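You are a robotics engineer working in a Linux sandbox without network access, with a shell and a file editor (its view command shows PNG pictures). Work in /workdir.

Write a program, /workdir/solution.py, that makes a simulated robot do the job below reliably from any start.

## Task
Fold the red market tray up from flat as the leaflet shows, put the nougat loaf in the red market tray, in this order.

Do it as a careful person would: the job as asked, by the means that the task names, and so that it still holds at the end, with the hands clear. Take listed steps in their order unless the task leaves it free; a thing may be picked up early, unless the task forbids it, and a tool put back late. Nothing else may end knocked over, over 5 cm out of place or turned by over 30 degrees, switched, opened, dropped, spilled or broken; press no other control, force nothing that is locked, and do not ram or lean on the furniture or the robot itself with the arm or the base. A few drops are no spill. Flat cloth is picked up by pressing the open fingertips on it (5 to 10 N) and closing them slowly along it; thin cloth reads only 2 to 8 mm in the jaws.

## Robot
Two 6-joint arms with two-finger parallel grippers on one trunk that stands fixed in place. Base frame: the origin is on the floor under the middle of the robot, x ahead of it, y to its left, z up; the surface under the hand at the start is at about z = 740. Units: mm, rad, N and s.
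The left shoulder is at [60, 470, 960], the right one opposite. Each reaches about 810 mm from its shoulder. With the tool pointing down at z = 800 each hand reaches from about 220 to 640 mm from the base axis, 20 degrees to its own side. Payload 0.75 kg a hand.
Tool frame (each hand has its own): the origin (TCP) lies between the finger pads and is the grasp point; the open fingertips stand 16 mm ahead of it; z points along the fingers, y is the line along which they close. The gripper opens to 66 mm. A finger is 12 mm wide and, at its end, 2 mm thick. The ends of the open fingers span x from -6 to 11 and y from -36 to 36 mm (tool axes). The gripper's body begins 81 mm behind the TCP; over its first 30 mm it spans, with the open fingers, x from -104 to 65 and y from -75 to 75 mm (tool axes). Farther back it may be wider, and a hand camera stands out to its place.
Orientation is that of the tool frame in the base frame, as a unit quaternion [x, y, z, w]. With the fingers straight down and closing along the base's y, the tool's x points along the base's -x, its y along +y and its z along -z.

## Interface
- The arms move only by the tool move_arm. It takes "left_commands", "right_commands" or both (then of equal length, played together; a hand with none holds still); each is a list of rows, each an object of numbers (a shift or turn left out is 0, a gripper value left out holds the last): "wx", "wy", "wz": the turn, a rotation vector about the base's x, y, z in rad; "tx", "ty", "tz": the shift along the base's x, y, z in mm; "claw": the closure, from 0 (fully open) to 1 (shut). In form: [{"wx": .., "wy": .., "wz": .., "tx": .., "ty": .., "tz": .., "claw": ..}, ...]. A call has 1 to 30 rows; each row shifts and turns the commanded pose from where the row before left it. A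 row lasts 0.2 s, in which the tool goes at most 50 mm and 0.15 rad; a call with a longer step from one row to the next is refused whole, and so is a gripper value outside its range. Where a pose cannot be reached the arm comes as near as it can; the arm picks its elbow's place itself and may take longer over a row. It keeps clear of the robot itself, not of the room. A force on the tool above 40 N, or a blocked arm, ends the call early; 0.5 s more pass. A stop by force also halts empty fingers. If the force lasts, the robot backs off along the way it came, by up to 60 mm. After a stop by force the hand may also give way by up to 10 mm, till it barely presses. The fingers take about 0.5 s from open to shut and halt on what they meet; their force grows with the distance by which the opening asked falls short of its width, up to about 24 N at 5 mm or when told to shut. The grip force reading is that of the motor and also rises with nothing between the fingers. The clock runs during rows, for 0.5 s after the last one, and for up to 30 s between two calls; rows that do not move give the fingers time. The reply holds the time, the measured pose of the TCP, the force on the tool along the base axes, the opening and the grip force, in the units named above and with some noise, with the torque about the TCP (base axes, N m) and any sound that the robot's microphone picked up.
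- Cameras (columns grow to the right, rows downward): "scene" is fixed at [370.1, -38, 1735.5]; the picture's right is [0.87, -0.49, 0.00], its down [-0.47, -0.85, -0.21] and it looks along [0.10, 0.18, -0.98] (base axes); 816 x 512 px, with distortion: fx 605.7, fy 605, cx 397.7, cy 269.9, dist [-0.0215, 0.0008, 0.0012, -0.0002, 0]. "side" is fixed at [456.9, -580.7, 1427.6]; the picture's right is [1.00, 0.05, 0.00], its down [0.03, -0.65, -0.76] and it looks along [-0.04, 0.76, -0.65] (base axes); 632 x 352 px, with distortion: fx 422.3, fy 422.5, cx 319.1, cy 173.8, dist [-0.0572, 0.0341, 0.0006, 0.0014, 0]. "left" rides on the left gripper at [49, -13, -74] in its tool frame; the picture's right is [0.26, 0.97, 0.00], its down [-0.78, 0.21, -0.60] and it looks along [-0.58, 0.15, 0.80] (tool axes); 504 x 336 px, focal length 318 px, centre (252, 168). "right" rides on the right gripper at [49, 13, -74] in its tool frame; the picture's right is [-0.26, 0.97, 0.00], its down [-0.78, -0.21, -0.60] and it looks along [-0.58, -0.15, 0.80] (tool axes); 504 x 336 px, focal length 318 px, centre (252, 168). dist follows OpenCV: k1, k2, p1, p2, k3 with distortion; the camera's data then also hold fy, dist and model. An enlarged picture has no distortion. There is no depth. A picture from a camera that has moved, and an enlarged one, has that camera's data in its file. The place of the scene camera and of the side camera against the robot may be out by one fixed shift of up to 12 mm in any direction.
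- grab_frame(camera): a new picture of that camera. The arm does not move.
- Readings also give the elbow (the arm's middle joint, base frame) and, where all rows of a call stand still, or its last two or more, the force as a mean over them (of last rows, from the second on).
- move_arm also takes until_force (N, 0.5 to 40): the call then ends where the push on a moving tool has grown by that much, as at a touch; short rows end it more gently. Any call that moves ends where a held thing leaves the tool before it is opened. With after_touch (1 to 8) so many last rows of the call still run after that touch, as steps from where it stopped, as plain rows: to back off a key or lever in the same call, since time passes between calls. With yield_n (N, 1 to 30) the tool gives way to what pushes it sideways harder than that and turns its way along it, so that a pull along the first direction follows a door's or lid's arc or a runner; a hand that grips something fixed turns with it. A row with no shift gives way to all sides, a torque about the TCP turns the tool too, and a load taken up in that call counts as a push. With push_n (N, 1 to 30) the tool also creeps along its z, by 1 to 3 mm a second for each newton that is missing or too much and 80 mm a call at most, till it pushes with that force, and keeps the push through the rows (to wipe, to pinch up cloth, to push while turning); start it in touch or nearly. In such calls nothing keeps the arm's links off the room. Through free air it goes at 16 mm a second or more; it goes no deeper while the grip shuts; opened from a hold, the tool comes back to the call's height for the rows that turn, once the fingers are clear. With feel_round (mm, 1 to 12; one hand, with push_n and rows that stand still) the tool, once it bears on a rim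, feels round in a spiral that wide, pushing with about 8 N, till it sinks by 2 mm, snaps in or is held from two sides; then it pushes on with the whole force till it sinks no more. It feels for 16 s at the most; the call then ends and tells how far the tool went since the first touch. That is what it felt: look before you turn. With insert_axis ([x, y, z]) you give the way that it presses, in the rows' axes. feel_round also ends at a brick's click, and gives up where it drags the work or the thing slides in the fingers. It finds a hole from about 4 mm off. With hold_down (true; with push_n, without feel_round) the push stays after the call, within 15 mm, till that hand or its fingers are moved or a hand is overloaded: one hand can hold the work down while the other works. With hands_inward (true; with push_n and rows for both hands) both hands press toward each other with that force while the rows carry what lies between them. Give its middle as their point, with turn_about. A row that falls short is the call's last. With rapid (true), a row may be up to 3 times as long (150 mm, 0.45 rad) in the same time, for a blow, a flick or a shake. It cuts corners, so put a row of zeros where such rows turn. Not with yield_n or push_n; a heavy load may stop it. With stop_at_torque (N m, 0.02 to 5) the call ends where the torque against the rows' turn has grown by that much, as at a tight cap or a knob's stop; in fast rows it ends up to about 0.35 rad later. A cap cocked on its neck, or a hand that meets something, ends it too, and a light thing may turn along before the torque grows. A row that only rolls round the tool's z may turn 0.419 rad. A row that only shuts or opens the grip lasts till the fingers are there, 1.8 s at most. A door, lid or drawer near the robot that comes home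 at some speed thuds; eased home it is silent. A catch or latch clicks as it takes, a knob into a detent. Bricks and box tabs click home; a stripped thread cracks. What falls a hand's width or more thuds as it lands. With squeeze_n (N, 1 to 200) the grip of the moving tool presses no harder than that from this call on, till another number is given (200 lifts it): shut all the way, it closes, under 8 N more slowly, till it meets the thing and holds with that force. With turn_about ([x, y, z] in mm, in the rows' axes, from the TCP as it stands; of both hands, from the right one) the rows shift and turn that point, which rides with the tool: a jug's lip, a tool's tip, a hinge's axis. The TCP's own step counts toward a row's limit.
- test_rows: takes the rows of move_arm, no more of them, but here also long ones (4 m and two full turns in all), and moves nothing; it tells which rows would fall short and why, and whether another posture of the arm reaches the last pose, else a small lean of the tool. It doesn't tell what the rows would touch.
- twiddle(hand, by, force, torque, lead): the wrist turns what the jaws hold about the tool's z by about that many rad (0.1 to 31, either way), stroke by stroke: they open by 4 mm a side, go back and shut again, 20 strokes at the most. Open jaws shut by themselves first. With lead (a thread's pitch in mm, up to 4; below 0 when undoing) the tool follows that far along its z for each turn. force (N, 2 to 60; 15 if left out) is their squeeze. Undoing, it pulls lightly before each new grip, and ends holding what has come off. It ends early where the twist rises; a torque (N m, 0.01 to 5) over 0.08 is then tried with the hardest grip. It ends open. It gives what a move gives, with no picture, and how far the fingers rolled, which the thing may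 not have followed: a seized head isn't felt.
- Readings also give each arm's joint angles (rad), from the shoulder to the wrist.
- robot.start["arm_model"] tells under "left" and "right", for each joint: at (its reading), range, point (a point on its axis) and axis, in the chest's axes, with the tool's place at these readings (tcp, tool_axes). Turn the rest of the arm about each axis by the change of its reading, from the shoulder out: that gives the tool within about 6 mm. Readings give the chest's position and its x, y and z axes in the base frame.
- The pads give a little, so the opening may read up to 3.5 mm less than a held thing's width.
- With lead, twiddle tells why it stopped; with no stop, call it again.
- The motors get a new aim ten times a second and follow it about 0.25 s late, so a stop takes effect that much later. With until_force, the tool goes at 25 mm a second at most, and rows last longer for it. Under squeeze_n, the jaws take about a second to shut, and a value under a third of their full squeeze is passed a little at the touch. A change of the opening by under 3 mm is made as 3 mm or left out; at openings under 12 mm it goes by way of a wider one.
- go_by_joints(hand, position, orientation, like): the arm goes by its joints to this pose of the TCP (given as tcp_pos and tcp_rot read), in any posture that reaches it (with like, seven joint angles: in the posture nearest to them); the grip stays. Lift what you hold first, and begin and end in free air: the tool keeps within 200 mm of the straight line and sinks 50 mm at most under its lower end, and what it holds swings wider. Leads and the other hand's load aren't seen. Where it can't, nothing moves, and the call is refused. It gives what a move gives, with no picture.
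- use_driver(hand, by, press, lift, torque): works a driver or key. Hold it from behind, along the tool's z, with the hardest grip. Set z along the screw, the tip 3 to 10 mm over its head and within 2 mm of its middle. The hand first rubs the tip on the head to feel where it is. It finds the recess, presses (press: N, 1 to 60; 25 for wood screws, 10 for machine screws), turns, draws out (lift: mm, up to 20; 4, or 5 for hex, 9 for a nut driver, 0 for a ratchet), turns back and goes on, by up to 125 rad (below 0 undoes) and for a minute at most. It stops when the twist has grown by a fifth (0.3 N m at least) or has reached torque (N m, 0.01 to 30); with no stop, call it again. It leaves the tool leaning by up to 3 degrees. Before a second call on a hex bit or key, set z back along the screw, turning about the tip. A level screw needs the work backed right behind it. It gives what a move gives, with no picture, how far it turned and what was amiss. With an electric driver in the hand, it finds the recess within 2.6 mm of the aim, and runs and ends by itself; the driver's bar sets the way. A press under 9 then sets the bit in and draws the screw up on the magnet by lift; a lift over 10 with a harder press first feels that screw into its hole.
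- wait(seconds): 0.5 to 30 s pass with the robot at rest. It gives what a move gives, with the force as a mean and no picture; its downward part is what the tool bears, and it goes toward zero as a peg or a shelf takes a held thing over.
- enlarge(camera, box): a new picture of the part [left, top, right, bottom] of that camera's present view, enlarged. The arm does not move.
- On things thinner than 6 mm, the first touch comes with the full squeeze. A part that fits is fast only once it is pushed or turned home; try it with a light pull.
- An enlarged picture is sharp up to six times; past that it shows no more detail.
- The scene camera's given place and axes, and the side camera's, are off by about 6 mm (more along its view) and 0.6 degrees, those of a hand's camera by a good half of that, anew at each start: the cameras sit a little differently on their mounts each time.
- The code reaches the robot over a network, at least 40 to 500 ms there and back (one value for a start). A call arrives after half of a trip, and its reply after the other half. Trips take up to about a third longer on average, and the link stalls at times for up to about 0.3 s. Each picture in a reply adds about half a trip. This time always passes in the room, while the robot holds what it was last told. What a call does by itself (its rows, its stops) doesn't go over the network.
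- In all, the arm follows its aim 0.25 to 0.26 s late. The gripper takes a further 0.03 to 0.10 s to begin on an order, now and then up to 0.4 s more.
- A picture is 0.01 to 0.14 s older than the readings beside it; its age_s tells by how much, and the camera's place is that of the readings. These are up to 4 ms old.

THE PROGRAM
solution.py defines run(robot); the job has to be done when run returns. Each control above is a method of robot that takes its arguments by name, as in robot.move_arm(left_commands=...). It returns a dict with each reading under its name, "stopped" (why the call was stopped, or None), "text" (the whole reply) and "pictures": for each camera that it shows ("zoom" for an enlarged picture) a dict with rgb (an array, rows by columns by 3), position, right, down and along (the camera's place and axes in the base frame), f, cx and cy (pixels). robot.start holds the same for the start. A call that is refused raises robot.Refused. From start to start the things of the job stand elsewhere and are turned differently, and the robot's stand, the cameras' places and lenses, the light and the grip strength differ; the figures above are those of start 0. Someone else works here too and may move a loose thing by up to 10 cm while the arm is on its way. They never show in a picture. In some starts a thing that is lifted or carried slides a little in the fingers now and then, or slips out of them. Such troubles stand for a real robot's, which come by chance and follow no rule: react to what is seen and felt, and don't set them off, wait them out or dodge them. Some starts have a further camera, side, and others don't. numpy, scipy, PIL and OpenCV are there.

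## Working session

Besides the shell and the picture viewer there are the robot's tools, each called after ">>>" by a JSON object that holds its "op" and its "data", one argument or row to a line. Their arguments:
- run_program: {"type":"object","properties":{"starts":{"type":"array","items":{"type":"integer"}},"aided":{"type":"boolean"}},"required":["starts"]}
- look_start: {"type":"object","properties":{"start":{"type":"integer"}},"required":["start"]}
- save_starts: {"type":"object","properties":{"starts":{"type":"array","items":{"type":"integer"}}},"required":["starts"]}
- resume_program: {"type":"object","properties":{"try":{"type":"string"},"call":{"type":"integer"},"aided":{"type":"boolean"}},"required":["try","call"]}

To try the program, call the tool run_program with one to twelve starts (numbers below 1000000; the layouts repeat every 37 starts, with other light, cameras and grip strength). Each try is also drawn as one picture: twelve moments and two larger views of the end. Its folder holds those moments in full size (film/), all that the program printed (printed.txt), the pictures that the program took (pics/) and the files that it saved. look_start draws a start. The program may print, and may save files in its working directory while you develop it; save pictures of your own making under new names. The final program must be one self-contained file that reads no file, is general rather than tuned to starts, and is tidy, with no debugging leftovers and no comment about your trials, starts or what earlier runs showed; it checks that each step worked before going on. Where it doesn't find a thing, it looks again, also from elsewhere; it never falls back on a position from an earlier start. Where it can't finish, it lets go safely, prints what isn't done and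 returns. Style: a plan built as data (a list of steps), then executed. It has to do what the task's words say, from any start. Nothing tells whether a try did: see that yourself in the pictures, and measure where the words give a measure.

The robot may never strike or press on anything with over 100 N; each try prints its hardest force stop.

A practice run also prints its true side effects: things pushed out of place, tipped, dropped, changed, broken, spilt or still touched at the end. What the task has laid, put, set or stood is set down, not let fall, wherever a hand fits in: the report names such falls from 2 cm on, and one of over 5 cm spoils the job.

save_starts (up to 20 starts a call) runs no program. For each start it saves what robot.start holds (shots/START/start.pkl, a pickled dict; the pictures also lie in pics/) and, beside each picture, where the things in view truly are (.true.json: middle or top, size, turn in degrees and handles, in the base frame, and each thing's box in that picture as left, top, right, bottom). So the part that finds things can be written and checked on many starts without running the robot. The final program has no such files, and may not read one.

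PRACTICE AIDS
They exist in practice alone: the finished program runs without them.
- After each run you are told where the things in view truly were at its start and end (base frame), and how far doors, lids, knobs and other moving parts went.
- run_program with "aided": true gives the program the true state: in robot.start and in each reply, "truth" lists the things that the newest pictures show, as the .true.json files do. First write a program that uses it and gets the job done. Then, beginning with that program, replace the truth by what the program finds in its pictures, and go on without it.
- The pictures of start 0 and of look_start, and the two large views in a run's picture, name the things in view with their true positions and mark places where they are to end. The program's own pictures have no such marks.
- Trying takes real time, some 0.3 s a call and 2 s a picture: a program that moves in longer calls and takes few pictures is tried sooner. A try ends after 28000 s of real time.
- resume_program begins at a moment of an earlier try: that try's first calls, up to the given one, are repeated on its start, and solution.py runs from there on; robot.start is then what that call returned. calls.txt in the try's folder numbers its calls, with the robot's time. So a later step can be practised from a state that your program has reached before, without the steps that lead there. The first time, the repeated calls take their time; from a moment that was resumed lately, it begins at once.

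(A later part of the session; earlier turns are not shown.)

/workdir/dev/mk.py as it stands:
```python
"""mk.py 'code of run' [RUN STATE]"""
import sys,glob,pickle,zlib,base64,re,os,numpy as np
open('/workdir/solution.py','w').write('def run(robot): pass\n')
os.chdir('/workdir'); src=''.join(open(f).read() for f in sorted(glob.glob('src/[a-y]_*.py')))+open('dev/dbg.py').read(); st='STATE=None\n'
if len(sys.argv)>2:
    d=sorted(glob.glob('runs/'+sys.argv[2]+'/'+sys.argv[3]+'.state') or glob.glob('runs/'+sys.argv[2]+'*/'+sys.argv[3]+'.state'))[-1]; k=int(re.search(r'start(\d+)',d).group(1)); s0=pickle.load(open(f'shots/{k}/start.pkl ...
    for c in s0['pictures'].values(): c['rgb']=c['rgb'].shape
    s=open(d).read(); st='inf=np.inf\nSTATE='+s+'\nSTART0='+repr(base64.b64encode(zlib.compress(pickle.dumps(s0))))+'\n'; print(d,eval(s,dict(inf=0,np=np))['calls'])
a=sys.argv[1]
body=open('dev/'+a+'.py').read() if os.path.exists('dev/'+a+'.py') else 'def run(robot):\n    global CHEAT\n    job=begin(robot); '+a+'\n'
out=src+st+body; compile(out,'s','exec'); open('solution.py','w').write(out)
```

View /workdir/dev/a.png

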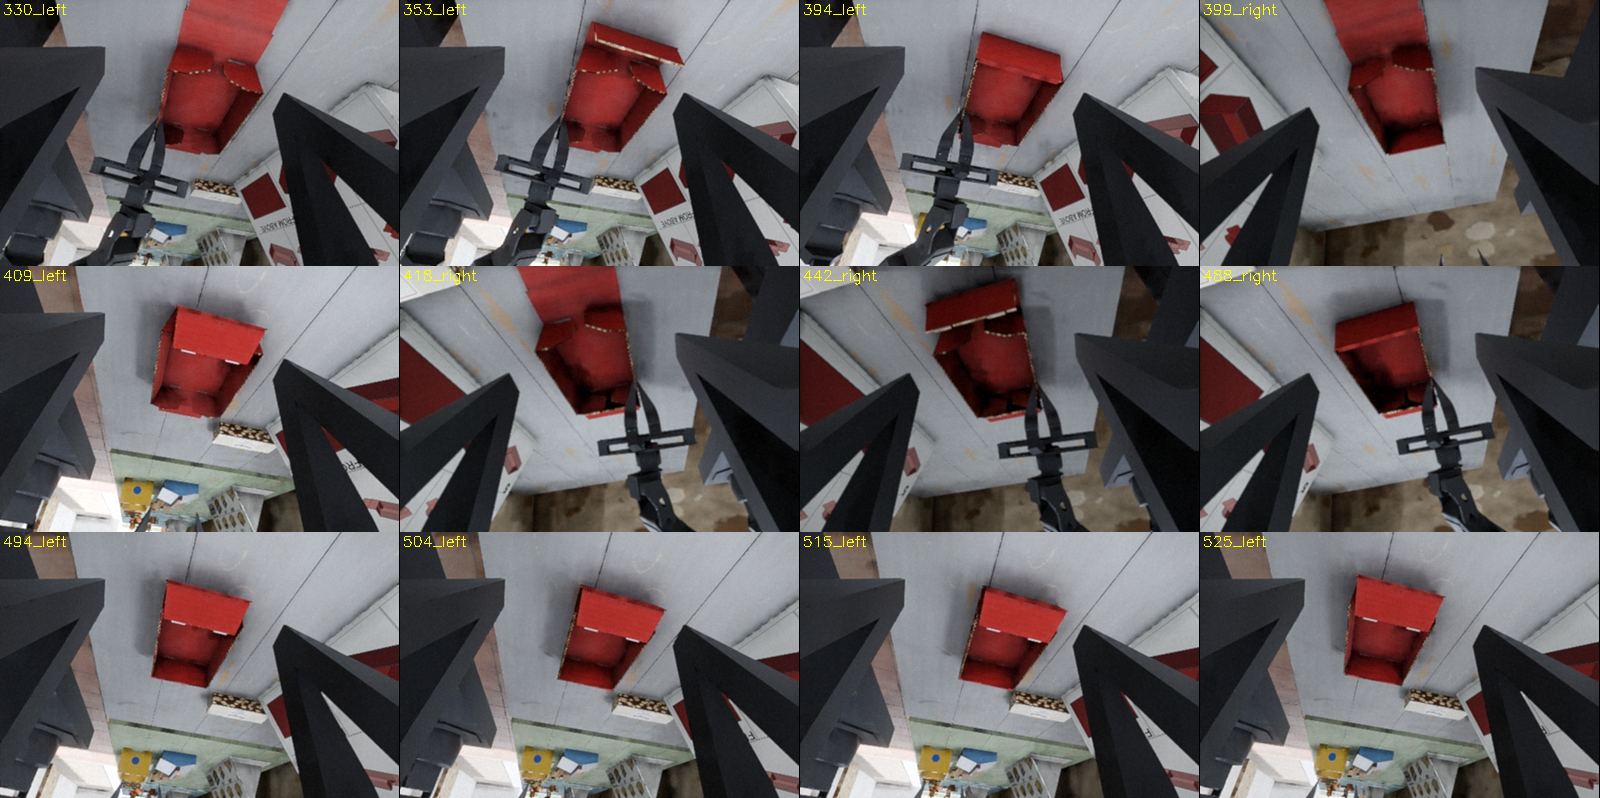

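```bash
cd /workdir && cat dev/dbg.py; cat dev/S; cat dev/G; cat src/d_plans.py
```

```text
import time,pickle,inspect,traceback
np.set_printoptions(precision=1, suppress=True, linewidth=200)
LOG=open('log.txt','w'); T0=time.time(); CHEAT=False
def log(*a): print(*a,file=LOG,flush=True)
def truth(job): return {t['name'].replace('red market tray','').strip():t for t in job.rig.reply.get('truth',[])}
def true_tray(job):
    T=truth(job)
    if '' not in T: return None
    t=T['']; y=job.tray.values[2]; y=y+wrap(t['yaw']-y,180); tr=Tray([*np.array([*t['centre'][:2],y])+getattr(job,'off',0)]+[0]*12); fl=1 if abs(wrap(y-t['yaw']))<90 else -1
    for k in CREASES: tr[k]=np.nan
    for n,x in T.items():
        if 'now' not in x: continue
        e=fl*(1 if 'right' in n else -1); s=fl*(-1 if 'front' in n else 1)
        k=('ear',e,s) if 'ear' in n else ('outer',e) if 'outer' in n else ('top',e) if 'top' in n else ('inner',e) if 'inner' in n else ('wall',s)
        tr[k]=x['now']
    return tr
def nm(k): return k[0][0]+''.join('+-'[i<0] for i in k[1:])
def st(tr): return '@%.0f,%.0f/%.0f '%tuple(tr.values[:3])+' '.join('%s=%.0f'%(nm(k),tr[k]) for k in CREASES if abs(tr[k])>1.5)
def change(job):
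    tr=true_tray(job)
    if tr is None: return ''
    old=getattr(job,'_old',Tray([0]*15)); out=[]
    if np.abs(tr.place-old.place).max()>1.5: out.append('@%.0f,%.0f/%.0f'%tuple(tr.place)); old.values[:3]=tr.place
    for k in CREASES:
        if abs(tr[k]-old[k])>1.5: out.append('%s=%.0f'%(nm(k),tr[k])); old[k]=tr[k]
    lo=truth(job).get('nougat loaf')
    if lo:
        p=np.array([*lo['centre'],lo['yaw']])
        if np.abs(p-getattr(job,'_lo',p*0)).max()>1.5: out.append('loaf%.0f,%.0f,%.0f/%.0f'%tuple(p)+' t%d'%lo['tilt']); job._lo=p
    lf=truth(job).get('leaflet')
    if lf:
        p=np.array([*lf['centre'],lf['yaw']]); job._lf=getattr(job,'_lf',p)
        if np.abs(p-job._lf).max()>1.5: out.append('LEAFLET MOVED %s'%(p-job._lf)); job._lf=p
    job._old=old; tl=truth(job)['']['tilt']
    return ' '.join(out)+(' tilt%d'%tl if tl else '')
def side(job,rad=130,cam='side'):
    if cam not in job.rig.robot.start['pictures']: return
    c=job.rig.robot.start['pictures'][cam]; x,y,z=carry(inverse(camera_pose(c)),job.tray.pose[:3,3]+[0,0,30]); H,W=c['rgb'].shape[:2]; hh=min(rad*c['f']/z,H/2); hw=hh*W/H
    u=np.clip(c['cx']+c['f']*x/z,hw,W-hw); v=np.clip(c['cy']+c['f']*y/z,hh,H-hh); job.rig.take(job.rig.robot.enlarge(camera=cam,box=[int(u-hw),int(v-hh),int(u+hw),int(v+hh)]))
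def save(job,name):
    L=lambda v:None if v is None else np.asarray(v).tolist()
    s=dict(arms={a.name:{k:getattr(a,k).tolist() for k in('zero','slack','mount','command','aim')} for a in job.rig.arms.values()},scene=job.rig.scene_error.tolist(),tray=job.tray.values.tolist(),calls=job.rig.robot.n,clicks=job.rig.clicks,
           room={k:L(v) for k,v in vars(job.room).items()},job={k:v for k,v in vars(job).items() if k in KEEP})
    open(name+'.state','w').write(repr(s)); log('## saved',name,'call',job.rig.robot.n,'real %.0f'%(time.time()-T0),'sim %.0f'%job.rig.robot.t)
KEEP=('misfit','rolled','off','extra')
class Count:
    def __init__(s,r,n=0,start=None): s.r=r; s.n=n; s.t=0; s.start=start or r.start; s.Refused=r.Refused
    def __getattr__(s,k):
        def f(**kw):
            s.n+=1; r=getattr(s.r,k)(**kw); s.t=r.get('time',s.t)
            for l in r['text'].split('\n'):
                if l.strip() and not l.startswith(('time','left_','right_','chest','truth','stops so far','left joints allow','right joints allow')) and (k in('move_arm','wait') or 'heard' in l): log('   TEXT',s.n,l[:150])
            return r
        return f
_move=Rig.move
_take=Rig.take
def _t(s,r): s.reply=r; return _take(s,r)
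Rig.take=_t; Rig.reply={}
def _logged(s,paths,*a,**k):
    ok=_move(s,paths,*a,**k); job=s.job
    names=[f.function for f in inspect.stack(0)[1:5] if f.function not in('<lambda>','carry_out','run')]
    I=inverse(job.tray.pose); out=''
    for arm in paths:
        e=difference(I@arm.tips,I@arm.aim@shift(*TIP))
        out+=' %s e%s r%s F%s w%.1f'%(arm.name[0],e[:3].round().astype(int).tolist(),np.degrees(e[3:]).round().astype(int).tolist(),(I[:3,:3]@arm.force).round().astype(int).tolist(),arm.opening)
    log('  ',s.robot.n,'<'.join(names[:2]),out.replace(', ',','),'|',change(job))
    return ok
Rig.move=_logged
_read=read_tray
def read_tray(views,expected,before,creases):
    job=JOB; tr=_read(views,expected,before,creases); t=true_tray(job)
    pickle.dump(dict(views=[(v.rgb.astype('u1'),v.pose,v.focal,v.centre) for v in views],expected=expected.values,before=before.values,creases=creases,truth=None if t is None else t.values),open('look%03d.pkl'%job.rig.robot.n,'wb'))
    log('LOOK',job.rig.robot.n,st(tr))
    if t is not None:
        d=Tray(np.nan_to_num(tr.values-t.values)); log('   off',d.place,' '.join('%s%+.0f'%(nm(k),d[k]) for k in CREASES if abs(d[k])>3))
        if CHEAT: tr=Tray(np.where(np.isnan(t.values),tr.values,t.values))
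    return tr
class Dev(Job):
    def easiest(s,arm,options):
        o=list(options); r=s.rate(arm,o,np.eye(4)[None])[:,0]; i=np.maximum(r,.75).argmin(); who=inspect.stack(0)[1].function
        if who!='watch' or r[i]>1: log(' *',who,arm.name,'option',i,'strain %.2f'%(r[i]-o[i].handicap))
        return o[i].choice
    def move_tray(s,goal): log(' * to',goal); super().move_tray(goal)
    def survey(s):
        super().survey(); t=true_tray(s); log('SURVEY',st(s.tray),t and s.tray.place-t.place,vars(s.room),'misfit',s.misfit); s.loafoff()
    off=[0,0,0]
    def sights_of_blank(s,arm): r=super().sights_of_blank(arm); log('SIGHTS',arm.name,len(r)); return r
    def loafoff(s):
        t=truth(s).get('nougat loaf')
        if t and s.room.loaf is not None: d=s.room.loaf-[*t['centre'][:2],t['yaw']]; d[2]=wrap(d[2],180); log('LOAF',s.room.loaf,'off',d,'z',t['centre'][2],'tilt',t['tilt'])
    def roll_end(s,end,grip,upright): s.extra=[grip.tolist(),upright.tolist()]; save(s,'roll%d'%s.rig.robot.n); super().roll_end(end,grip,upright)
    def locate_loaf(s): super().locate_loaf(); s.loafoff()
    def reach_for_loaf(s,place,grips,*a): r=super().reach_for_loaf(place,grips,*a); log('SEEN',r,'expected',place); return r
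def begin(robot):
    global JOB
    if STATE is None: job=Dev(Count(robot))
    else:
        import base64,zlib
        s0=pickle.loads(zlib.decompress(base64.b64decode(START0)))
        for c in s0['pictures'].values(): c['rgb']=np.zeros(c['rgb'],'u1')
        job=Dev(Count(robot,STATE['calls'],s0))
        for a in job.rig.arms.values():
            for k,v in STATE['arms'][a.name].items(): setattr(a,k,np.array(v))
        for k,v in STATE['room'].items(): setattr(job.room,k,np.array(v) if isinstance(v,list) else v)
        vars(job).update(STATE['job'])
        job.rig.scene_error=np.array(STATE['scene']); job.tray=Tray(STATE['tray']); job.seen=job.tray.folded({}); job.rig.take(robot.start); job.rig.clicks=STATE.get('clicks',0)
    job.rig.job=JOB=job
    return job
def play(job,first=0,last=99):
    for i,step in list(enumerate(PLAN))[first:last+1]:
        log('#### STEP',i,step.name)
        try: carry_out(job,step)
        except Exception: log(traceback.format_exc()[-900:]); save(job,'fail'); print('FAILED',step.name); return
        if i==0 and true_tray(job) is not None: job.off=(job.tray.place-true_tray(job).place).tolist()
        save(job,'s%d'%i)
    print('finished',st(job.tray))
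#!/usr/bin/env python3
"""S RUN: one compact story per start"""
import sys,glob,re
for d in sorted(glob.glob('/workdir/runs/'+sys.argv[1]+'*/')):
    out=[]; L=open(d+'log.txt').read().split('\n')
    for l in L:
        if l.startswith('#### STEP'): out.append('\n  [%s]'%l.split()[2] if int(l.split()[2]) in(0,2,4,8) else '[%s]'%l.split()[2])
        elif l.startswith(' * to'): out.append('to(%s)'%','.join(re.findall(r'-?\d+',l)))
        elif l.startswith(' * '):
            w=l.split(); s=float(w[-1])
            if w[1] not in('hold','move_tray') or s>1: out.append(w[1].split('_')[0]+('!%.2f'%s if s>1 else ''))
        elif 'TEXT' in l:
            t=l.split(None,2)[2]
            if 'click' in t: out.append('C%d'%t.count('click'))
            elif 'left the tool' not in t: out.append('<%s %s>'%(l.split()[1],t[:int(sys.argv[2]) if len(sys.argv)>2 else 40]))
        elif l.startswith('   off'):
            bad=[x for x in re.findall(r'[ewo][+-]+\d+',l) if int(re.sub(r'\D','',x))>9]; p=[abs(float(x)) for x in re.findall(r'-?\d+\.\d*',l.split(']')[0])]
            if bad or max(p[:2])>5 or p[2]>2: out.append('{off %s %s}'%(p if max(p[:2])>5 or p[2]>2 else '',' '.join(bad)))
        elif 'Traceback' in l or 'Error' in l or l.startswith('Failed'): out.append(l[:80])
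        elif 'LEAFLET' in l: out.append(l[l.index('LEAFLET'):][:45])
        elif ' tilt' in l and '|' in l and int(re.search(r'tilt(\d+)',l).group(1))>19: out.append('TILT')
    print(d.split('/')[-2],' '.join(out))
#!/bin/bash
# G RUN [from] : terse log
cd /workdir; d=$(ls -d runs/${1}/ 2>/dev/null || ls -d runs/${1}*/ | tail -1); tail -n +${2:-1} $d/log.txt | grep -v "travel\|approach" | sed 's/<[a-z_]*//; s/  */ /g; s/ r\[[-01,]*\]//; s/till_home/P/; s/follow/f/' | cut -c1-${3:-120}


# ---------------------------------------------------------------- ways to move the hands

# One way to do a thing: what the skill needs to know, the telling poses of the fingertips and
# states of the tray by which it is rated, and what counts against it beyond these.
Option = namedtuple("Option", "choice poses trays handicap", defaults=((), 0.0))
Bite = namedtuple("Bite", "opening entry touch shut out")

RUN_UP = 40.0           # the fingers go straight in from this far back
WALL_LIMIT = 131.0      # as far as the creases round the floor go
EAR_TUCK = 148.0        # from where an ear springs back to square


def springs_back_to(angle):
    """Where a crease comes to rest after it has been folded to an angle."""
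    return 0.66 * (angle - 14)


def run_up(pose):
    return pose @ shift(0, 0, -RUN_UP)


def on_panel(crease, angle, out, pitch, flip):
    """Fingertips so far out from a crease, with the jaws parallel to its panel folded to the angle."""
    return crease @ rot_x(90 - angle) @ shift(0, 0, out) @ rot_y(pitch) @ flip


def bite_of(crease, rest, angle, pitch, flip, least=8):
    """How to grip a flap that rests at one angle with jaws that stand at a steeper one.

    The lower finger goes in clear of the flap's edge, moves up to it and stays there while the
    jaws shut; the fingertips then hold the flap so far out from its crease."""
    gap, slope = HEIGHT * sin(angle - rest), np.tan(np.radians(angle - rest))
    lowest = 1 + 8 * sin(abs(pitch))

    def out_for(lower_finger):
        return max((lowest - lower_finger * cos(angle)) / sin(angle), least + lowest)

    def tips(lower_finger, opening):
        return (crease @ rot_x(90 - angle) @ shift(0, lower_finger + opening / 2, out_for(lower_finger))
                @ rot_y(pitch) @ flip)

    depth = HEIGHT * cos(angle - rest) - out_for(-gap)
    opening = depth * slope + 22
    return Bite(opening, tips(-gap - 10, opening), tips(-gap - 1, opening), tips(-gap - 1, depth * slope + 4),
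                HEIGHT - depth / cos(angle - rest) + 1)


def edged(tray, across, turned=0.0):
    """The tray, turned and moved along its own y."""
    return tray.moved([*carry(tray.pose @ rot_z(turned), vec(0, across, 0))[:2], tray.place[2] + turned])


def pinch_options(tray, ear):
    """One fingertip on the card beside the ear's crease, the other at the ear's edge."""
    level = tray.crease(ear, 68 * ear[2]) @ shift(0, OPEN / 2 - 53, -1)
    for flip in FLIPS:
        yield Option((level, flip), [level @ flip, level @ rot_x(-45) @ flip], [tray])


def lift_options(tray, ear):
    """Grip an ear that stands up a little, turn the blank by it if that helps, and raise its wall."""
    _, end, side = ear
    angle, shares = np.clip(tray[ear] + 26, 50, 75), np.r_[0, np.linspace(0, 1, 13), 0.8, 0.58]
    for turned, away in product((0, -35, 35), (0, 45)):
        trays = [edged(tray, away * side * share * (i < 14), turned * (i > 0)).folded({("wall", side): 64 * share})
                 for i, share in enumerate(shares)]
        creases = [state.crease(ear, 70 * side) for state in trays]
        for flip, pitch in product(FLIPS, side * end * vec(5, 15, 25, 35)):
            bite = bite_of(creases[0], tray[ear], angle, pitch, flip)
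            path = [on_panel(crease, angle - 5 * share, bite.out, pitch, flip)
                    for crease, share in zip(creases, shares)]
            yield Option((bite, path, trays[-1].place), [run_up(bite.entry), bite.entry, *path[1:14:4]],
                         [tray, trays[1], trays[13]], abs(turned) / 250 + away / 900)


def bend_options(tray, wall):
    """Grip a long wall that stands up a little and fold it as far as it goes."""
    rest = tray[wall]
    angle = max(rest, np.clip(rest + 27, 55, 75))
    angles = np.r_[np.linspace(angle, WALL_LIMIT, 12), springs_back_to(WALL_LIMIT) + 5]
    facing = tray["wall", -wall[1]] > 45        # the gripper's rail then has to pass over the other wall
    for away, along in product((0, 45), (0, 55, -55)):
        trays = [edged(tray, away * wall[1] * min(1, i / 9)).folded({wall: a}) for i, a in enumerate(angles)]
        creases = [state.crease(wall, along) for state in trays]
        for flip, pitch in product(FLIPS, (0, 10, -10) if facing else (0, 25, -25)):
            bite = bite_of(creases[0], rest, angle, pitch, flip, 24 if facing or rest > 45 else 14)
            path = [on_panel(crease, a, bite.out, pitch, flip) for crease, a in zip(creases, angles)]
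            yield Option((bite, path, trays[-1].place), [run_up(bite.entry), bite.entry, path[5], path[8], path[11]],
                         [tray, trays[-1]], away / 900 + abs(along) / 1000 + facing * abs(pitch) / 100)


def hold_options(tray, end):
    """Grip the near wall, leaning away from the end that is worked on."""
    wall = "wall", 1
    crease = tray.crease(wall, -45 * end)
    for pitch in (25, 35):
        grips = [on_panel(crease, angle, 22, pitch * end, FLIPS[end < 0]) for angle in (max(tray[wall], 84), 91)]
        yield Option(grips, [run_up(grips[0]), *grips], [tray])


def tuck_options(tray, ear):
    """Grip an ear of a standing wall from above and turn it in."""
    _, end, side = ear
    wall = "wall", side
    states = [(tray[wall], tray[ear]), *((86, a) for a in np.linspace(tray[ear], EAR_TUCK, 18)),
              (82, springs_back_to(EAR_TUCK) + 4)]
    creases = [tray.folded({wall: angle}).crease(ear, 70 * side) for angle, _ in states]
    for flip in FLIPS:
        path = [on_panel(crease, angle, 33, 90 * side * end, flip) for crease, (_, angle) in zip(creases, states)]
        yield Option(path, [run_up(path[0]), *path[::3]], [tray])


def behind(crease, angle, out, slope, opening, flip):
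    """One fingertip on the back of a panel that is folded to the angle; the fingers stand at that slope."""
    return Way(crease @ rot_x(90 - angle) @ shift(0, -1, out) @ rot_x(angle - slope) @ shift(0, opening / 2, 0) @ flip,
               opening=opening)


def crease_options(tray, end):
    """Scoop an end up, clamp the inner wall and the narrow top as one, fold them up and then push them right over."""
    outer, top, inner = flap(end)
    flat = tray.folded({outer: 0, top: 0, inner: 0})
    for flip in FLIPS:
        scoop = [behind(flat.crease(outer), angle, out, 48, opening, flip)
                 for angle, out, opening in ((1.5, 85, 32), (47, 78, 32), (47, 70, 16), (47, HEIGHT - 1, 16))]
        fold = [on_panel(flat.folded({outer: raised}).crease(top), folded, -1, 0, flip)
                for raised, folded in ((47, 0), (42, 15), (35, 35), (20, 70), (10, 90), (7, 65))]
        push = [behind(flat.crease(top), angle, out, slope, 22, flip)
                for angle, out, slope in ((55, 12, 70), (58, 38, 65), (85, 35, 80), (110, 31, 95), (130, 27, 105),
                                          (145, 24, 110), (156, 22, 110), (125, 28, 100), (88, 36, 88))]
        yield Option((scoop, fold, push), [run_up(scoop[0].pose), scoop[0].pose, *fold[:5:2], push[6].pose], [tray])


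def roll_options(tray, end):
    """Push the outer wall up with one finger, then roll the inner wall over and down with the other."""
    outer, inner = ("outer", end), ("inner", end)
    upright = tray.folded({outer: 90, ("top", end): 90})
    for flip in FLIPS:
        ways = [behind(tray.crease(outer), angle, 38, 45, OPEN, flip)
                for angle in (np.clip(tray[outer] - 14, 3, 25), 40, 60, 70, 80, 90)]
        for angle, out, slope in ((69, 26, 45), (95, 26, 55), (115, 28, 68),
                                  (135, 30, 82), (150, 33, 90), (163, 36, 90)):
            touch = upright.crease(inner) @ rot_x(180 - angle) @ shift(0, -1, out)
            opening = (carry(inverse(tray.crease(outer)), touch[:3, 3])[1] + 1.5) / sin(slope)
            ways.append(Way(touch @ rot_x(angle + 90 - slope) @ shift(0, -opening / 2, 0) @ flip, opening=opening))
        shut = tray.crease(outer) @ shift(0, 2, 3) @ flip
        yield Option((ways, shut), [run_up(ways[0].pose), *(way.pose for way in ways[::3]), shut], [tray])


def square_options(tray, wall):
    """Grip a long wall of the closed tray and set it upright."""
    for flip, pitch in product(FLIPS, (0, 25, -25)):
        poses = [on_panel(tray.crease(wall), angle, 22, pitch, flip) for angle in (tray[wall], 93)]
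        yield Option(poses, [run_up(poses[0]), *poses])


def top_options(tray, end):
    """Both fingertips on the narrow top of a closed end."""
    for flip in FLIPS:
        pose = tray.pose @ shift((HALF_LENGTH - 2.5) * end, 0, FINISHED_TRAY[2]) @ flip
        yield Option(pose, [pose])


def route_to(start, goal):
    """Closely spaced places on the straight way from one place to another."""
    change = np.subtract(goal, start)
    return np.linspace(start, goal, int(max(np.linalg.norm(change[:2]) / 15, abs(change[2]) / 6)) + 2)


def along_route(grips, route):
    """Options for taking a thing along a route by one of these grips, which are given in its frame."""
    for grip in grips:
        path = on_table(route) @ grip
        yield Option(path, [run_up(path[0]), *path[::len(path) // 5 + 1], path[-1]])


def floor_grips():
    """Open fingertips on the middle of the tray's floor."""
    return [shift(0, 0, 1 + 7 * sin(lean)) @ rot_z(heading) @ rot_y(-lean) @ DOWN
            for lean in (0, 15, 28) for heading in range(0, 360, 30)]


def wall_grips(tray):
    """Jaws on a long wall that stands up: as it leans, or bending it inwards as far as its ears allow."""
    def angles(side):
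        return tray["wall", side], 98 if max(tray["ear", 1, side], tray["ear", -1, side]) < 45 else 88

    return [inverse(tray.pose) @ on_panel(tray.crease(wall), angle, 22, pitch, flip)
            for wall in WALLS if tray[wall] > 60
            for angle, pitch, flip in product(angles(wall[1]), (0, 22, -22), FLIPS)]


def loaf_grips():
    """Jaws on the long sides of the loaf, at its middle."""
    return [shift(0, 0, 5 + 7 * sin(abs(pitch))) @ rot_y(pitch) @ flip
            for pitch in (0, 15, -15, 28, -28, 38, -38) for flip in FLIPS]


def tipped(along, x, z, angle):
    """The loaf with its left end raised by the angle and its underside, so far along, at x and z."""
    return shift(x, 0, z) @ rot_y(-angle) @ shift(-along)


# A grip that leaves no dent bears only part of the loaf, so it is walked over the tray's right end:
# first it is leant on the wall by its left end, then it is seesawed in by its right end.
LOAF_WAITS, LOAF_LEANS = -192.0, -124.5     # its middle in the tray's frame, were it lying flat
LOAF_SHARE = vec(0, 0, 1.5)                 # the part of its weight that the hand bears meanwhile
LEFT_END_GRIP = shift(54, 0, 5) @ FLIPS[1]
RIGHT_END_GRIP = shift(-54, 0, 6) @ rot_y(-11) @ FLIPS[1]
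SEESAW = np.array([tipped(*row) for row in (
    (44, -91.5, 49, 25), (44, -91.5, 49, 12), (38, -90, 49, 0), (8, -85, 49, -3), (4, -85, 49, -15), (-4, -85, 49, -28),
    (-12, -85, 49, -34), (72, 10, 2, -31), (72, 40, 2, -27), (72, 62, 2, -22), (72, 66, 2, -12), (72, 71, 2, 0))])


def leaning_path(place, tray):
    """Poses of the loaf: its left end goes up, is drawn over the tray's wall and comes down on it."""
    goal = [*carry(tray.pose, vec(LOAF_LEANS, 0, 0))[:2], tray.place[2]]
    stages = [(place, 0), (place, 15), *((stop, 30) for stop in route_to(place, goal)), (goal, 24)]
    return np.array([on_table(stop) @ tipped(-LOAF[0] / 2, -LOAF[0] / 2, 0, angle) for stop, angle in stages])


def on_wall(tray):
    """What on_table is for a loaf that lies flat, for one that leans on the tray's right end wall.

    Its place is how far along it the wall touches (below 0 it leans from inside), and its y and yaw in the tray."""
    origin = tray.pose

    def pose(place):
        along, across, yaw = place
        x, rise = (-92, 49) if along > 0 else (-85, -47)
        angle = np.degrees(np.arcsin(rise / (LOAF[0] / 2 + abs(along))))
        return origin @ shift(x, across) @ rot_z(yaw) @ tipped(along, 0, 49, angle)

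    return lambda places: np.apply_along_axis(pose, -1, places)


def above_loaf(grip):
    """The grip, drawn back along the fingers till they are just clear of the loaf."""
    return grip @ shift(0, 0, (LOAF[2] + 16 - grip[2, 3]) / grip[2, 2])
```

>>> {"op": "save_starts", "data": {
  "starts": [2012,2009,2016]
}}

```text
shots/2012: start.pkl, pics/000_scene.true.json, pics/000_right.true.json, pics/000_left.true.json, pics/000_side.true.json
shots/2009: start.pkl, pics/000_scene.true.json, pics/000_right.true.json, pics/000_left.true.json, pics/000_side.true.json
shots/2016: start.pkl, pics/000_scene.true.json, pics/000_right.true.json, pics/000_left.true.json, pics/000_side.true.json
```

```bash
cd /workdir && cp solution.py dev/final_090.py && for r in 07 08; do dev/S $r 2>/dev/null | grep -v "^  \[0\]\|^  \[2\]" | tr -d '\n' | sed 's/\([0-9][0-9][0-9]_start\)/\n\1/g' | grep "\[6\]" | sed 's/\[4\].*\[6\]/[6]/; s/\[10\].*//' | cut -c1-220; done; python3 dev/mk.py 'play(job,0,9)'
```

```text
071_start1   [6] {off  e++-12} crease {off  e++-12} roll C2 [7] to(356,-50,90) crease roll C2   [8] [9] 
071_start11   [6] crease roll C2 [7] to(378,-50,90) crease roll C2   [8] [9] 
071_start14   [6] crease roll [7] to(378,-50,90) crease roll C2   [8] [9] seat C2 
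071_start17   [6] crease roll [7] to(392,-50,90) crease roll C2   [8] [9] seat C2 
071_start2   [6] crease roll C2 [7] to(398,-15,90) crease roll C2   [8] [9] 
071_start9   [6] crease roll C2 [7] to(388,-50,90) crease roll C2   [8] [9] 
072_start10   [6] crease roll [7] to(392,-50,90) crease roll C2   [8] [9] seat C2 
072_start16   [6] crease roll [7] to(378,-50,90) crease roll C2   [8] [9] seat C2 
072_start20   [6] crease roll C2 [7] to(392,-50,90) crease roll C2   [8] [9] 
072_start24   [6] crease roll [7] to(378,-50,90) crease roll C2   [8] [9] seat C2 
072_start25   [6] crease roll [7] to(424,-50,80) crease {off  o++28} roll C2 {off  o++27} {off [6.6, 10.5, 0.4] o++23}   [8] [9] seat!1.07 seat!1.04 TILT <419 left hand out of reach, approached as fa> {off [6.0, 7.8, 0.4
072_start3   [6] crease roll C2 [7] to(402,-15,90) crease {off [37.7, 39.4, 40.3] o--10} {off [1.0, 12.2, 0.3] } crease {off [0.4, 6.9, 0.5] o-+12} {off  o-+11} {off [38.4, 34.3, 38.7] o-+11} crease!2.14 <412 right hand 
072_start31   [6] crease roll [7] to(392,-50,90) crease roll C2   [8] [9] seat C2 
072_start35   [6] crease roll C2 [7] to(388,-50,90) crease roll C2   [8] [9] 
072_start4   [6] crease roll roll roll roll Traceback (most recent call last):
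072_start6   [6] crease roll C2 [7] to(392,-50,90) crease roll C2   [8] [9] 
072_start7   [6] crease roll roll roll [7] to(382,-50,90) crease roll C2   [8] [9] seat C2 
077_start15   [6] crease roll C2 [7] to(392,-50,90) crease roll roll roll roll Traceback (most recent call last):
077_start28   [6] crease roll C2 [7] to(384,-50,90) crease roll roll roll roll C2   [8] [9] 
077_start6   [6] crease roll C2 [7] to(392,-50,90) crease crease crease crease Traceback (most recent call last):
077_start8   [6] crease roll C2 [7] to(402,-15,90) crease roll C2   [8] [9] 
080_start10   [6] crease roll C2 [7] to(392,-50,90) crease roll C2   [8] [9] 
080_start12   [6] {off  e++-11} crease {off  e++-11} roll C2 [7] to(378,-50,90) crease roll C2   [8] [9] 
080_start18   [6] crease roll C2 [7] to(382,-50,90) crease roll C2   [8] [9] 
080_start19   [6] crease roll C2 [7] to(382,-50,90) crease roll C2   [8] [9] 
080_start20   [6] crease roll C2 [7] to(392,-50,90) crease tuck tuck crease roll C2 {off [4.3, 5.3, 0.8] }   [8] [9] 
080_start31   [6] crease roll C2 [7] crease roll <393 stopped in row 2 (left hand): the force > C2 {off [0.9, 5.2, 0.1] }   [8] [9] 
081_start1132   [6] crease roll C2 [7] to(392,-50,90) crease roll C2   [8] [9] 
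081_start1170   [6] crease roll C2 [7] to(378,-50,90) crease roll C2   [8] [9] 
081_start1210   [6] crease roll C2 [7] to(378,-50,90) crease roll C2   [8] [9] 
081_start1248   [6] crease roll C2 [7] to(392,-50,90) crease roll C2   [8] [9] 
081_start1287   [6] crease roll C2 [7] to(386,-15,90) crease roll C2   [8] [9] 
081_start1325   [6] crease roll C2 [7] to(392,-50,90) crease roll C2   [8] [9] 
081_start1364   [6] {off  e++-12} crease {off  e++-12} roll C2 [7] to(392,-50,90) crease roll C2   [8] [9] 
081_start1402   [6] crease roll C2 [7] to(388,-50,90) crease roll C2   [8] [9] 
081_start1440   [6] crease roll C2 [7] to(388,-15,90) crease roll C2   [8] [9] 
081_start1479   [6] crease roll C2 [7] to(382,-50,90) crease roll C2   [8] [9] 
081_start1480   [6] crease TILT roll C2 [7] to(388,-50,90) crease roll C2   [8] [9] 
081_start1522   [6] crease roll C2 [7] to(392,-50,90) crease roll C2 {off [1.2, 6.3, 0.0] }   [8] [9] 
```

>>> {"op": "run_program", "data": {
  "starts": [2012],
  "aided": true
}}

```text
start 2012: the program ran to its end; ended at 1076 s after 396 calls; force stops 0; side effects: none; picture: runs/092_start2012/film.png
truly, at the start (base frame, mm): red market tray middle [383.0, 44.0, 741.0], turned 89.0 degrees; nougat loaf middle [412.0, -231.0, 757.0], turned 118.0 degrees; red market tray inside top [379.0, 44.0, 742.0], turned 89.0 degrees; red market tray right back ear middle [312.0, 157.0, 741.0], turned to 0.0 degrees (shut 90.0, open 0.0); red market tray right outer wall middle [386.0, 159.0, 741.0], turned to 0.0 degrees (shut 90.0, open 0.0); red market tray back wall middle [307.0, 46.0, 741.0], turned to -0.0 degrees (shut 90.0, open 0.0); red market tray right wall top middle [386.0, 185.0, 741.0], turned to -0.0 degrees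 (shut 90.0, open 0.0); red market tray right inner wall middle [387.0, 210.0, 741.0], turned to -0.0 degrees (shut 90.0, open 0.0); red market tray right front ear middle [459.0, 153.0, 741.0], turned to 0.0 degrees (shut 90.0, open 0.0); red market tray front wall middle [458.0, 43.0, 741.0], turned to -0.0 degrees (shut 90.0, open 0.0); red market tray left back ear middle [306.0, -64.0, 741.0], turned to 0.0 degrees (shut 90.0, open 0.0); red market tray left outer wall middle [380.0, -70.0, 741.0], turned to 0.0 degrees (shut 90.0, open 0.0); red market tray left inner wall middle [379.0, -121.0, 741.0], turned to -0.0 degrees (shut 90.0, open 0.0); red market tray left wall top middle [379.0, -96.0, 741.0], turned to -0.0 degrees (shut 90.0, open 0.0); red market tray left front ear middle [454.0, -68.0, 741.0], turned to -0.0 degrees (shut 90.0, open 0.0); leaflet middle [686.0, -11.0, 873.0], turned -94.0 degrees
truly, at the end (base frame, mm): red market tray middle [381.0, -52.0, 741.0], turned 90.0 degrees; nougat loaf middle [545.0, -263.0, 757.0], turned 180.0 degrees; red market tray inside top [377.0, -52.0, 742.0], turned 90.0 degrees; red market tray left wall top middle [382.0, -141.0, 788.0], turned to 91.1 degrees (shut 90.0, open 0.0); red market tray right wall top middle [381.0, 36.0, 788.0], turned to 88.0 degrees (shut 90.0, open 0.0); red market tray left outer wall middle [382.0, -143.0, 765.0], turned to 89.5 degrees (shut 90.0, open 0.0); red market tray left back ear middle [352.0, -141.0, 763.0], turned to 89.5 degrees (shut 90.0, open 0.0); red market tray left inner wall middle [382.0, -139.0, 765.0], turned to 89.3 degrees (shut 90.0, open 0.0); red market tray right outer wall middle [381.0, 39.0, 765.0], turned to 89.4 degrees (shut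 90.0, open 0.0); red market tray right back ear middle [351.0, 36.0, 763.0], turned to 89.5 degrees (shut 90.0, open 0.0); red market tray left front ear middle [412.0, -141.0, 763.0], turned to 89.4 degrees (shut 90.0, open 0.0); red market tray right inner wall middle [381.0, 34.0, 765.0], turned to 91.6 degrees (shut 90.0, open 0.0); red market tray right front ear middle [411.0, 36.0, 763.0], turned to 89.4 degrees (shut 90.0, open 0.0); red market tray back wall middle [330.0, -53.0, 765.0], turned to 90.7 degrees (shut 90.0, open 0.0); red market tray front wall middle [434.0, -52.0, 765.0], turned to 89.4 degrees (shut 90.0, open 0.0); leaflet middle [686.0, -11.0, 873.0], turned -94.0 degrees
truly, parts that move: red market tray right back ear turns from 90 (shut) to 0 (open) degrees: 0 at the start, 0 to 144 on the way, 89.5 at the end; red market tray right outer wall turns from 90 (shut) to 0 (open) degrees: 0 at the start, -6.4 to 90.3 on the way, 89.4 at the end; red market tray back wall turns from 90 (shut) to 0 (open) degrees: -0 at the start, -0.3 to 130 on the way, 90.7 at the end; red market tray right wall top turns from 90 (shut) to 0 (open) degrees: -0 at the start, -0 to 126.7 on the way, 88 at the end; red market tray right inner wall turns from 90 (shut) to 0 (open) degrees: -0 at the start, -4.5 to 116.6 on the way, 91.6 at the end; red market tray right front ear turns from 90 (shut) to 0 (open) degrees: 0 at the start, 0 to 144.9 on the way, 89.4 at the end; red market tray front wall turns from 90 (shut) to 0 (open) degrees: -0 at the start, -0.1 to 132.1 on the way, 89.4 at the end; red market tray left back ear turns from 90 (shut) to 0 (open) degrees: 0 at the start, -1.6 to 141.5 on the way, 89.5 at the end
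move the loaf out of the way: missed the loaf
finished @378,-52/90 w+=92 e++=87 e-+=90 w-=90 e+-=88 e--=89 o+=87 t+=66 i+=95 o-=91 t-=80 i-=94
```

```bash
cd /workdir && dev/S 092; n=$(grep -n "STEP 6" runs/092_start2012/log.txt | cut -d: -f1); dev/G 092 $n 150 | head -75
```

```text
092_start2012 
  [0] [1] slide slide 
  [2] to(294,265,88,4) pinch lift bend [3] pinch lift to(448,195,100) bend 
  [4] to(392,-50,90) tuck tuck [5] to(420,90,90) tuck tuck [6] crease roll C2 [7] to(378,-50,90) crease roll C2 
  [8] [9]
#### STEP 6 close the left end
 * hold right option 0 strain 0.62
 262 shut r e[1,2,0] F[-4,4,2] w1.1 | w+=84
 263 hold r e[1,2,0] F[-4,2,6] w1.1 | 
LOOK 266 @419,90/90 w+=84 e++=82 e-+=85 w-=78 e+-=87 e--=86
 off [-0.1 -0.7 0.4] e+-+3
 * crease_end left option 1 strain 0.54
 267 reach_under r e[1,2,-5] F[1,0,-5] w1.1 | @416,89/89 w+=69 tilt16
 271 reach_under r e[1,1,-1] F[2,-1,11] w1.1 | @419,91/89 w+=84 o+=5
 272 f l e[0,3,-1] F[0,1,-4] w31.9 | o+=41 t+=8 i+=6 tilt1
 273 f l e[0,1,0] F[2,5,2] w15.8 | o+=44 t+=5 i+=4
 274 f l e[2,1,-2] F[2,4,1] w16.0 | t+=2 i+=1
 275 shut l e[0,0,-1] F[-1,-2,1] w1.4 | o+=46
 276 crease_end l e[1,1,0] F[-2,-6,0] w1.3 | o+=5 t+=66
 277 crease_end l e[0,2,-1] F[-2,-4,-4] w22.3 | o+=14 t+=43
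 278 crease_end l e[-1,2,0] F[-2,-6,-5] w22.3 | 
 279 crease_end l e[2,2,1] F[2,4,0] w22.3 | o+=23 t+=47
 280 crease_end l e[5,0,1] F[4,5,2] w22.7 | o+=25 t+=68 i+=3
 281 crease_end l e[5,-1,4] F[5,3,10] w21.6 | e++=88 e+-=90 o+=23 t+=115
 282 crease_end l e[4,-2,13] F[10,10,20] w22.7 | e++=95 e+-=96 o+=28 t+=122 i+=-1
 283 crease_end l e[2,-3,17] F[14,14,27] w23.6 | @419,89/89 e++=98 e+-=98 t+=126 i+=-4
 TEXT 285 stopped in row 3 (left hand): the held thing left the tool; the commanded pose is now the measured one
 285 crease_end l e[0,0,0] F[2,3,1] w21.1 | e++=84 e+-=84 o+=16 t+=88 i+=3
LOOK 288 @422,88/90 w+=84 e++=82 e-+=85 w-=78 e+-=87 e--=85 o+=20 t+=72 i+=3
 off [ 1.4 -0.5 0.4] 
## saved roll288 call 288 real 654 sim 838
 * roll_end left option 1 strain 0.38
 292 f l e[0,0,-2] F[0,0,-5] w66.1 | o+=40 tilt1
 293 f l e[2,0,-3] F[1,1,-4] w66.1 | @421,89/88 w+=86 o+=55 tilt2
 294 roll_end r e[-2,-2,2] F[-7,5,2] w1.1 | @423,88/89 w+=92 e++=88 tilt1
 295 f l e[2,-1,-1] F[2,-1,-4] w66.1 | o+=63 tilt1
 296 f l e[2,-2,-1] F[2,1,-3] w66.1 | o+=76 tilt1
 297 f l e[2,-2,-1] F[3,4,2] w66.1 | e+-=94 o+=88 t+=72 tilt1
 298 f l e[0,-2,2] F[0,-1,3] w42.1 | @426,84/89 e+-=89 o+=85
 299 f l e[-1,0,1] F[1,5,3] w42.1 | i+=7
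 300 f l e[-3,0,3] F[1,2,0] w39.4 | e+-=98 o+=90 t+=67 i+=28
 301 f l e[-5,1,4] F[-1,0,3] w39.6 | 
 302 f l e[-6,2,4] F[-2,-1,5] w39.8 | i+=30
 303 f l e[-4,0,1] F[2,5,3] w34.9 | @424,86/89 e+-=89 o+=88 t+=61 i+=66
 304 f l e[-4,0,2] F[3,5,3] w28.3 | i+=81
 305 f l e[-5,0,2] F[2,5,3] w23.6 | t+=57 i+=96
 306 f l e[-6,0,4] F[-3,-2,4] w16.4 | w-=79 o+=89 i+=106
 307 squeeze_end l e[-5,0,1] F[-6,-6,-2] w13.7 | @422,87/89 t+=59 i+=109
 308 squeeze_end l e[-2,-1,1] F[-4,-3,0] w5.8 | w-=81 t+=63 i+=117
 309 stroke_end l e[-2,-1,1] F[-3,-4,1] w5.8 | 
 310 stroke_end l e[-1,1,-2] F[-3,-3,10] w5.9 | w-=83 t+=87 i+=94
 311 stroke_end l e[0,0,-2] F[0,0,3] w14.0 | i+=92
 312 stroke_end l e[2,3,-5] F[0,1,-5] w14.0 | 
 TEXT 313 heard: click, click
 313 stroke_end l e[0,3,-3] F[-3,-2,-1] w5.8 | @422,89/89 w-=86
 314 stroke_end l e[0,4,-3] F[0,1,18] w5.8 | 
 315 stroke_end l e[2,3,-3] F[2,2,4] w13.3 | 
 316 stroke_end l e[2,3,-3] F[-2,-4,-3] w13.9 | 
 317 release l e[-1,-2,0] F[0,0,-4] w19.8 | 
LOOK 320 @423,87/90 w+=90 e++=90 e-+=85 w-=88 e+-=90 e--=85 o+=88 t+=70 i+=94
 off [ 0.9 -1.3 -0. ] t+-19
 321 release r e[5,-3,7] F[6,-4,-2] w25.9 | @423,92/89
LOOK 325 @424,93/90 w+=92 e++=90 e-+=85 w-=88 e+-=90 e--=85 o+=89 t+=68 i+=94
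 off [0.3 0.9 0.5] t+-20
## saved s6 call 325 real 730 sim 916
#### STEP 7 close the right end
 * to [378. -50. 90.]
 * move_tray left option 4 strain 0.58
 329 shut l e[1,-1,-1] F[4,4,3] w1.1 | 
 330 slide l e[2,1,-1] F[7,5,2] w1.1 | @377,-50/89 tilt1
 331 release l e[0,-1,-3] F[-8,-6,-2] w38.0 | 
LOOK 334 @379,-52/90 w+=92 e++=88 e-+=85 w-=89 e+-=88 e--=85 o+=91 t+=68 i+=94
 off [ 0.5 -0.5 0.5] t+-20
 * hold left option 0 strain 0.65
 339 shut l e[0,0,0] F[5,3,3] w1.1 | @379,-52/89
 340 hold l e[0,0,-1] F[4,3,8] w1.1 | 
LOOK 343 @381,-51/90 w+=92 e++=88 e-+=85 w-=88 e+-=88 e--=85 o+=89 t+=67 i+=94
 off [1.6 0.9 0.5] t+-21
 * crease_end right option 0 strain 0.65
 344 reach_under l e[1,1,-4] F[0,-1,-4] w1.1 | @378,-50/89 tilt1
```

```bash
cd /workdir && grep grab_frame runs/090_start2012/calls.txt | tail -14; sed -n 305,350p runs/090_start2012/calls.txt | cut -c1-40 | paste - - - -; cat runs/092_start2012/s6.state | tail -c 900; cat src/b_vision.py | sed -n '/^def read_tray/,/^def [a-z_]*loaf/p'
```

```text
269 823.3 s grab_frame
274 841.0 s grab_frame
283 863.2 s grab_frame
305 911.2 s grab_frame
344 984.3 s grab_frame
349 1003.1 s grab_frame
358 1023.3 s grab_frame
367 1047.5 s grab_frame
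390 1097.4 s grab_frame
435 1179.0 s grab_frame
440 1198.0 s grab_frame
450 1232.7 s grab_frame
460 1267.2 s grab_frame
470 1301.6 s grab_frame
305 911.2 s grab_frame	306 911.7 s enlarge	307 921.2 s move_arm	308 922.6 s move_arm
309 924.2 s move_arm	310 925.4 s move_arm	311 926.3 s move_arm	312 927.3 s move_arm
313 928.3 s move_arm	314 929.8 s move_arm	315 930.8 s move_arm	316 931.7 s move_arm
317 932.7 s move_arm	318 933.8 s move_arm	319 935.0 s move_arm	320 936.0 s move_arm
321 937.2 s move_arm	322 938.7 s move_arm	323 940.6 s move_arm	324 942.3 s move_arm
325 943.8 s move_arm	326 944.8 s move_arm	327 945.9 s move_arm	328 947.6 s move_arm
329 949.9 s move_arm	330 952.4 s move_arm	331 954.8 s move_arm	332 956.8 s move_arm
333 958.1 s move_arm	334 960.9 s move_arm	335 963.3 s move_arm	336 965.3 s move_arm
337 966.7 s move_arm	338 969.4 s move_arm	339 971.8 s move_arm	340 974.1 s move_arm
341 975.5 s move_arm	342 977.8 s move_arm	343 984.0 s move_arm	344 984.3 s grab_frame
345 984.8 s enlarge	346 990.0 s move_arm	347 997.0 s move_arm	348 1002.8 s move_arm
349 1003.1 s grab_frame	350 1003.5 s enlarge		
607, 0.08015976925137792, 0.28276936736605107], 'calls': 325, 'clicks': 2, 'room': {'near_edge': 204.0, 'leaflet': [580.0, -11.0, -3.0], 'loaf': [540.5, -263.5, -1.0], 'tray': None}, 'job': {'misfit': np.float64(0.8029528934910475), 'rolled': {1: True, -1: False}, 'off': [-2.627177433827171, 0.7322753942264697, -0.5536773949783509], 'extra': [[[-0.04606870698635686, 0.9945197256129725, 0.09385195577771908, 366.3593071395301], [0.9062135322449478, 0.0020774343793639144, 0.4228152294354287, 46.02725243854497], [0.4203031146836054, 0.10452846326765347, -0.9013429381507145, 762.879481698102], [0.0, 0.0, 0.0, 1.0]], [[0.005482523664040353, 0.9998455137817562, -0.016700015112842217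, 369.0428804182555], [0.9063212166840731, 0.0020885593225441227, 0.42258429941049336, 46.03285810653243], [0.42255389493243883, -0.01745240643728351, -0.9061697519708839, 762.9966492934406], [0.0, 0.0, 0.0, 1.0]]]}}def read_tray(views, expected, before, creases):
    """The tray as the views show it.

    These creases have been worked on: they may be as expected, as they were before, or in between."""
    doubt = np.r_[6, 6, 3, [15 if name in creases else 2 for name in CREASES]]
    changed = any(abs(expected[name] - before[name]) > 15 for name in creases)
    found, radius = [], 150 + math.dist(expected.place[:2], before.place[:2])
    for share in (0, 0.5, 1) if changed else (0,):
        guess = expected.folded({name: expected[name] + share * (before[name] - expected[name]) for name in creases})
        guess, _ = search_tray(views, guess, guess.place[2] + np.arange(-40, 41, 4), radius)
        tray = fit_outline(views, guess, doubt, (1, 0.002), (16, 12, 8, 5, 3, 3)).tray
        cover = sum(view.evidence[tray.silhouette(view.project, view.card.shape) > 0].sum() for view in views)
        found.append((cover * (1 - 0.004 * share), tray))
    return max(found, key=lambda entry: entry[0])[1]


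# ---------------------------------------------------------------- calibration

Sight = namedtuple("Sight", "arm angles camera weight")


def sight_of(arm, view, blank):
    """The pose of a hand's camera against the flat blank, or None where too little of it shows."""
    fit = fit_outline([view], blank, 0, (15, 0.07), (60, 45, 30, 20, 12, 8, 5, 3, 3))
    if fit.count < 50:
        return None
    floor = np.diag(vec(0.2, 0.2, 0.2, 0.001, 0.001, 0.001) ** 2)
    weight = np.linalg.cholesky(np.linalg.inv(fit.covariance[-6:, -6:] / 4 + floor)).T
    return Sight(arm, arm.angles, inverse(blank.pose) @ displaced(view.pose, fit.cameras[0]),
                 weight @ np.kron(np.eye(2), blank.pose[:3, :3]))


def calibrate(arms, blank, sights):
    """Fit the arms' joint zeros and camera mounts to sights of the blank; gives its place and the misfit."""
    doubt = np.r_[np.tile(np.r_[np.radians(vec(1, 1, 1, 2, 2, 2)), 5, 5, 5, [0.007] * 3], len(arms)), 15, 15, 2]

    def unpack(x):
        changes, slip = np.split(x * doubt, [-3])
        return ({arm: (change[:6], displaced(arm.mount, change[6:]))
                 for arm, change in zip(arms, changes.reshape(-1, 12))}, blank.place + slip)

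    def misses(x):
        hands, place = unpack(x)
        to_blank, found = inverse(on_table(place)), [x]
        for arm, angles, camera, weight in sights:
            zero, mount = hands[arm]
            found.append(weight @ difference(to_blank @ arm.forward(angles + zero)[0] @ mount, camera))
        return np.concatenate(found)

    result = least_squares(misses, np.zeros(len(doubt)), loss="soft_l1", f_scale=2.5, max_nfev=15)
    hands, place = unpack(result.x)
    for arm in arms:
        arm.zero, arm.mount = hands[arm]
        arm.aim = arm.tool
    return place, np.sqrt(np.mean(result.fun[len(doubt):] ** 2))
```

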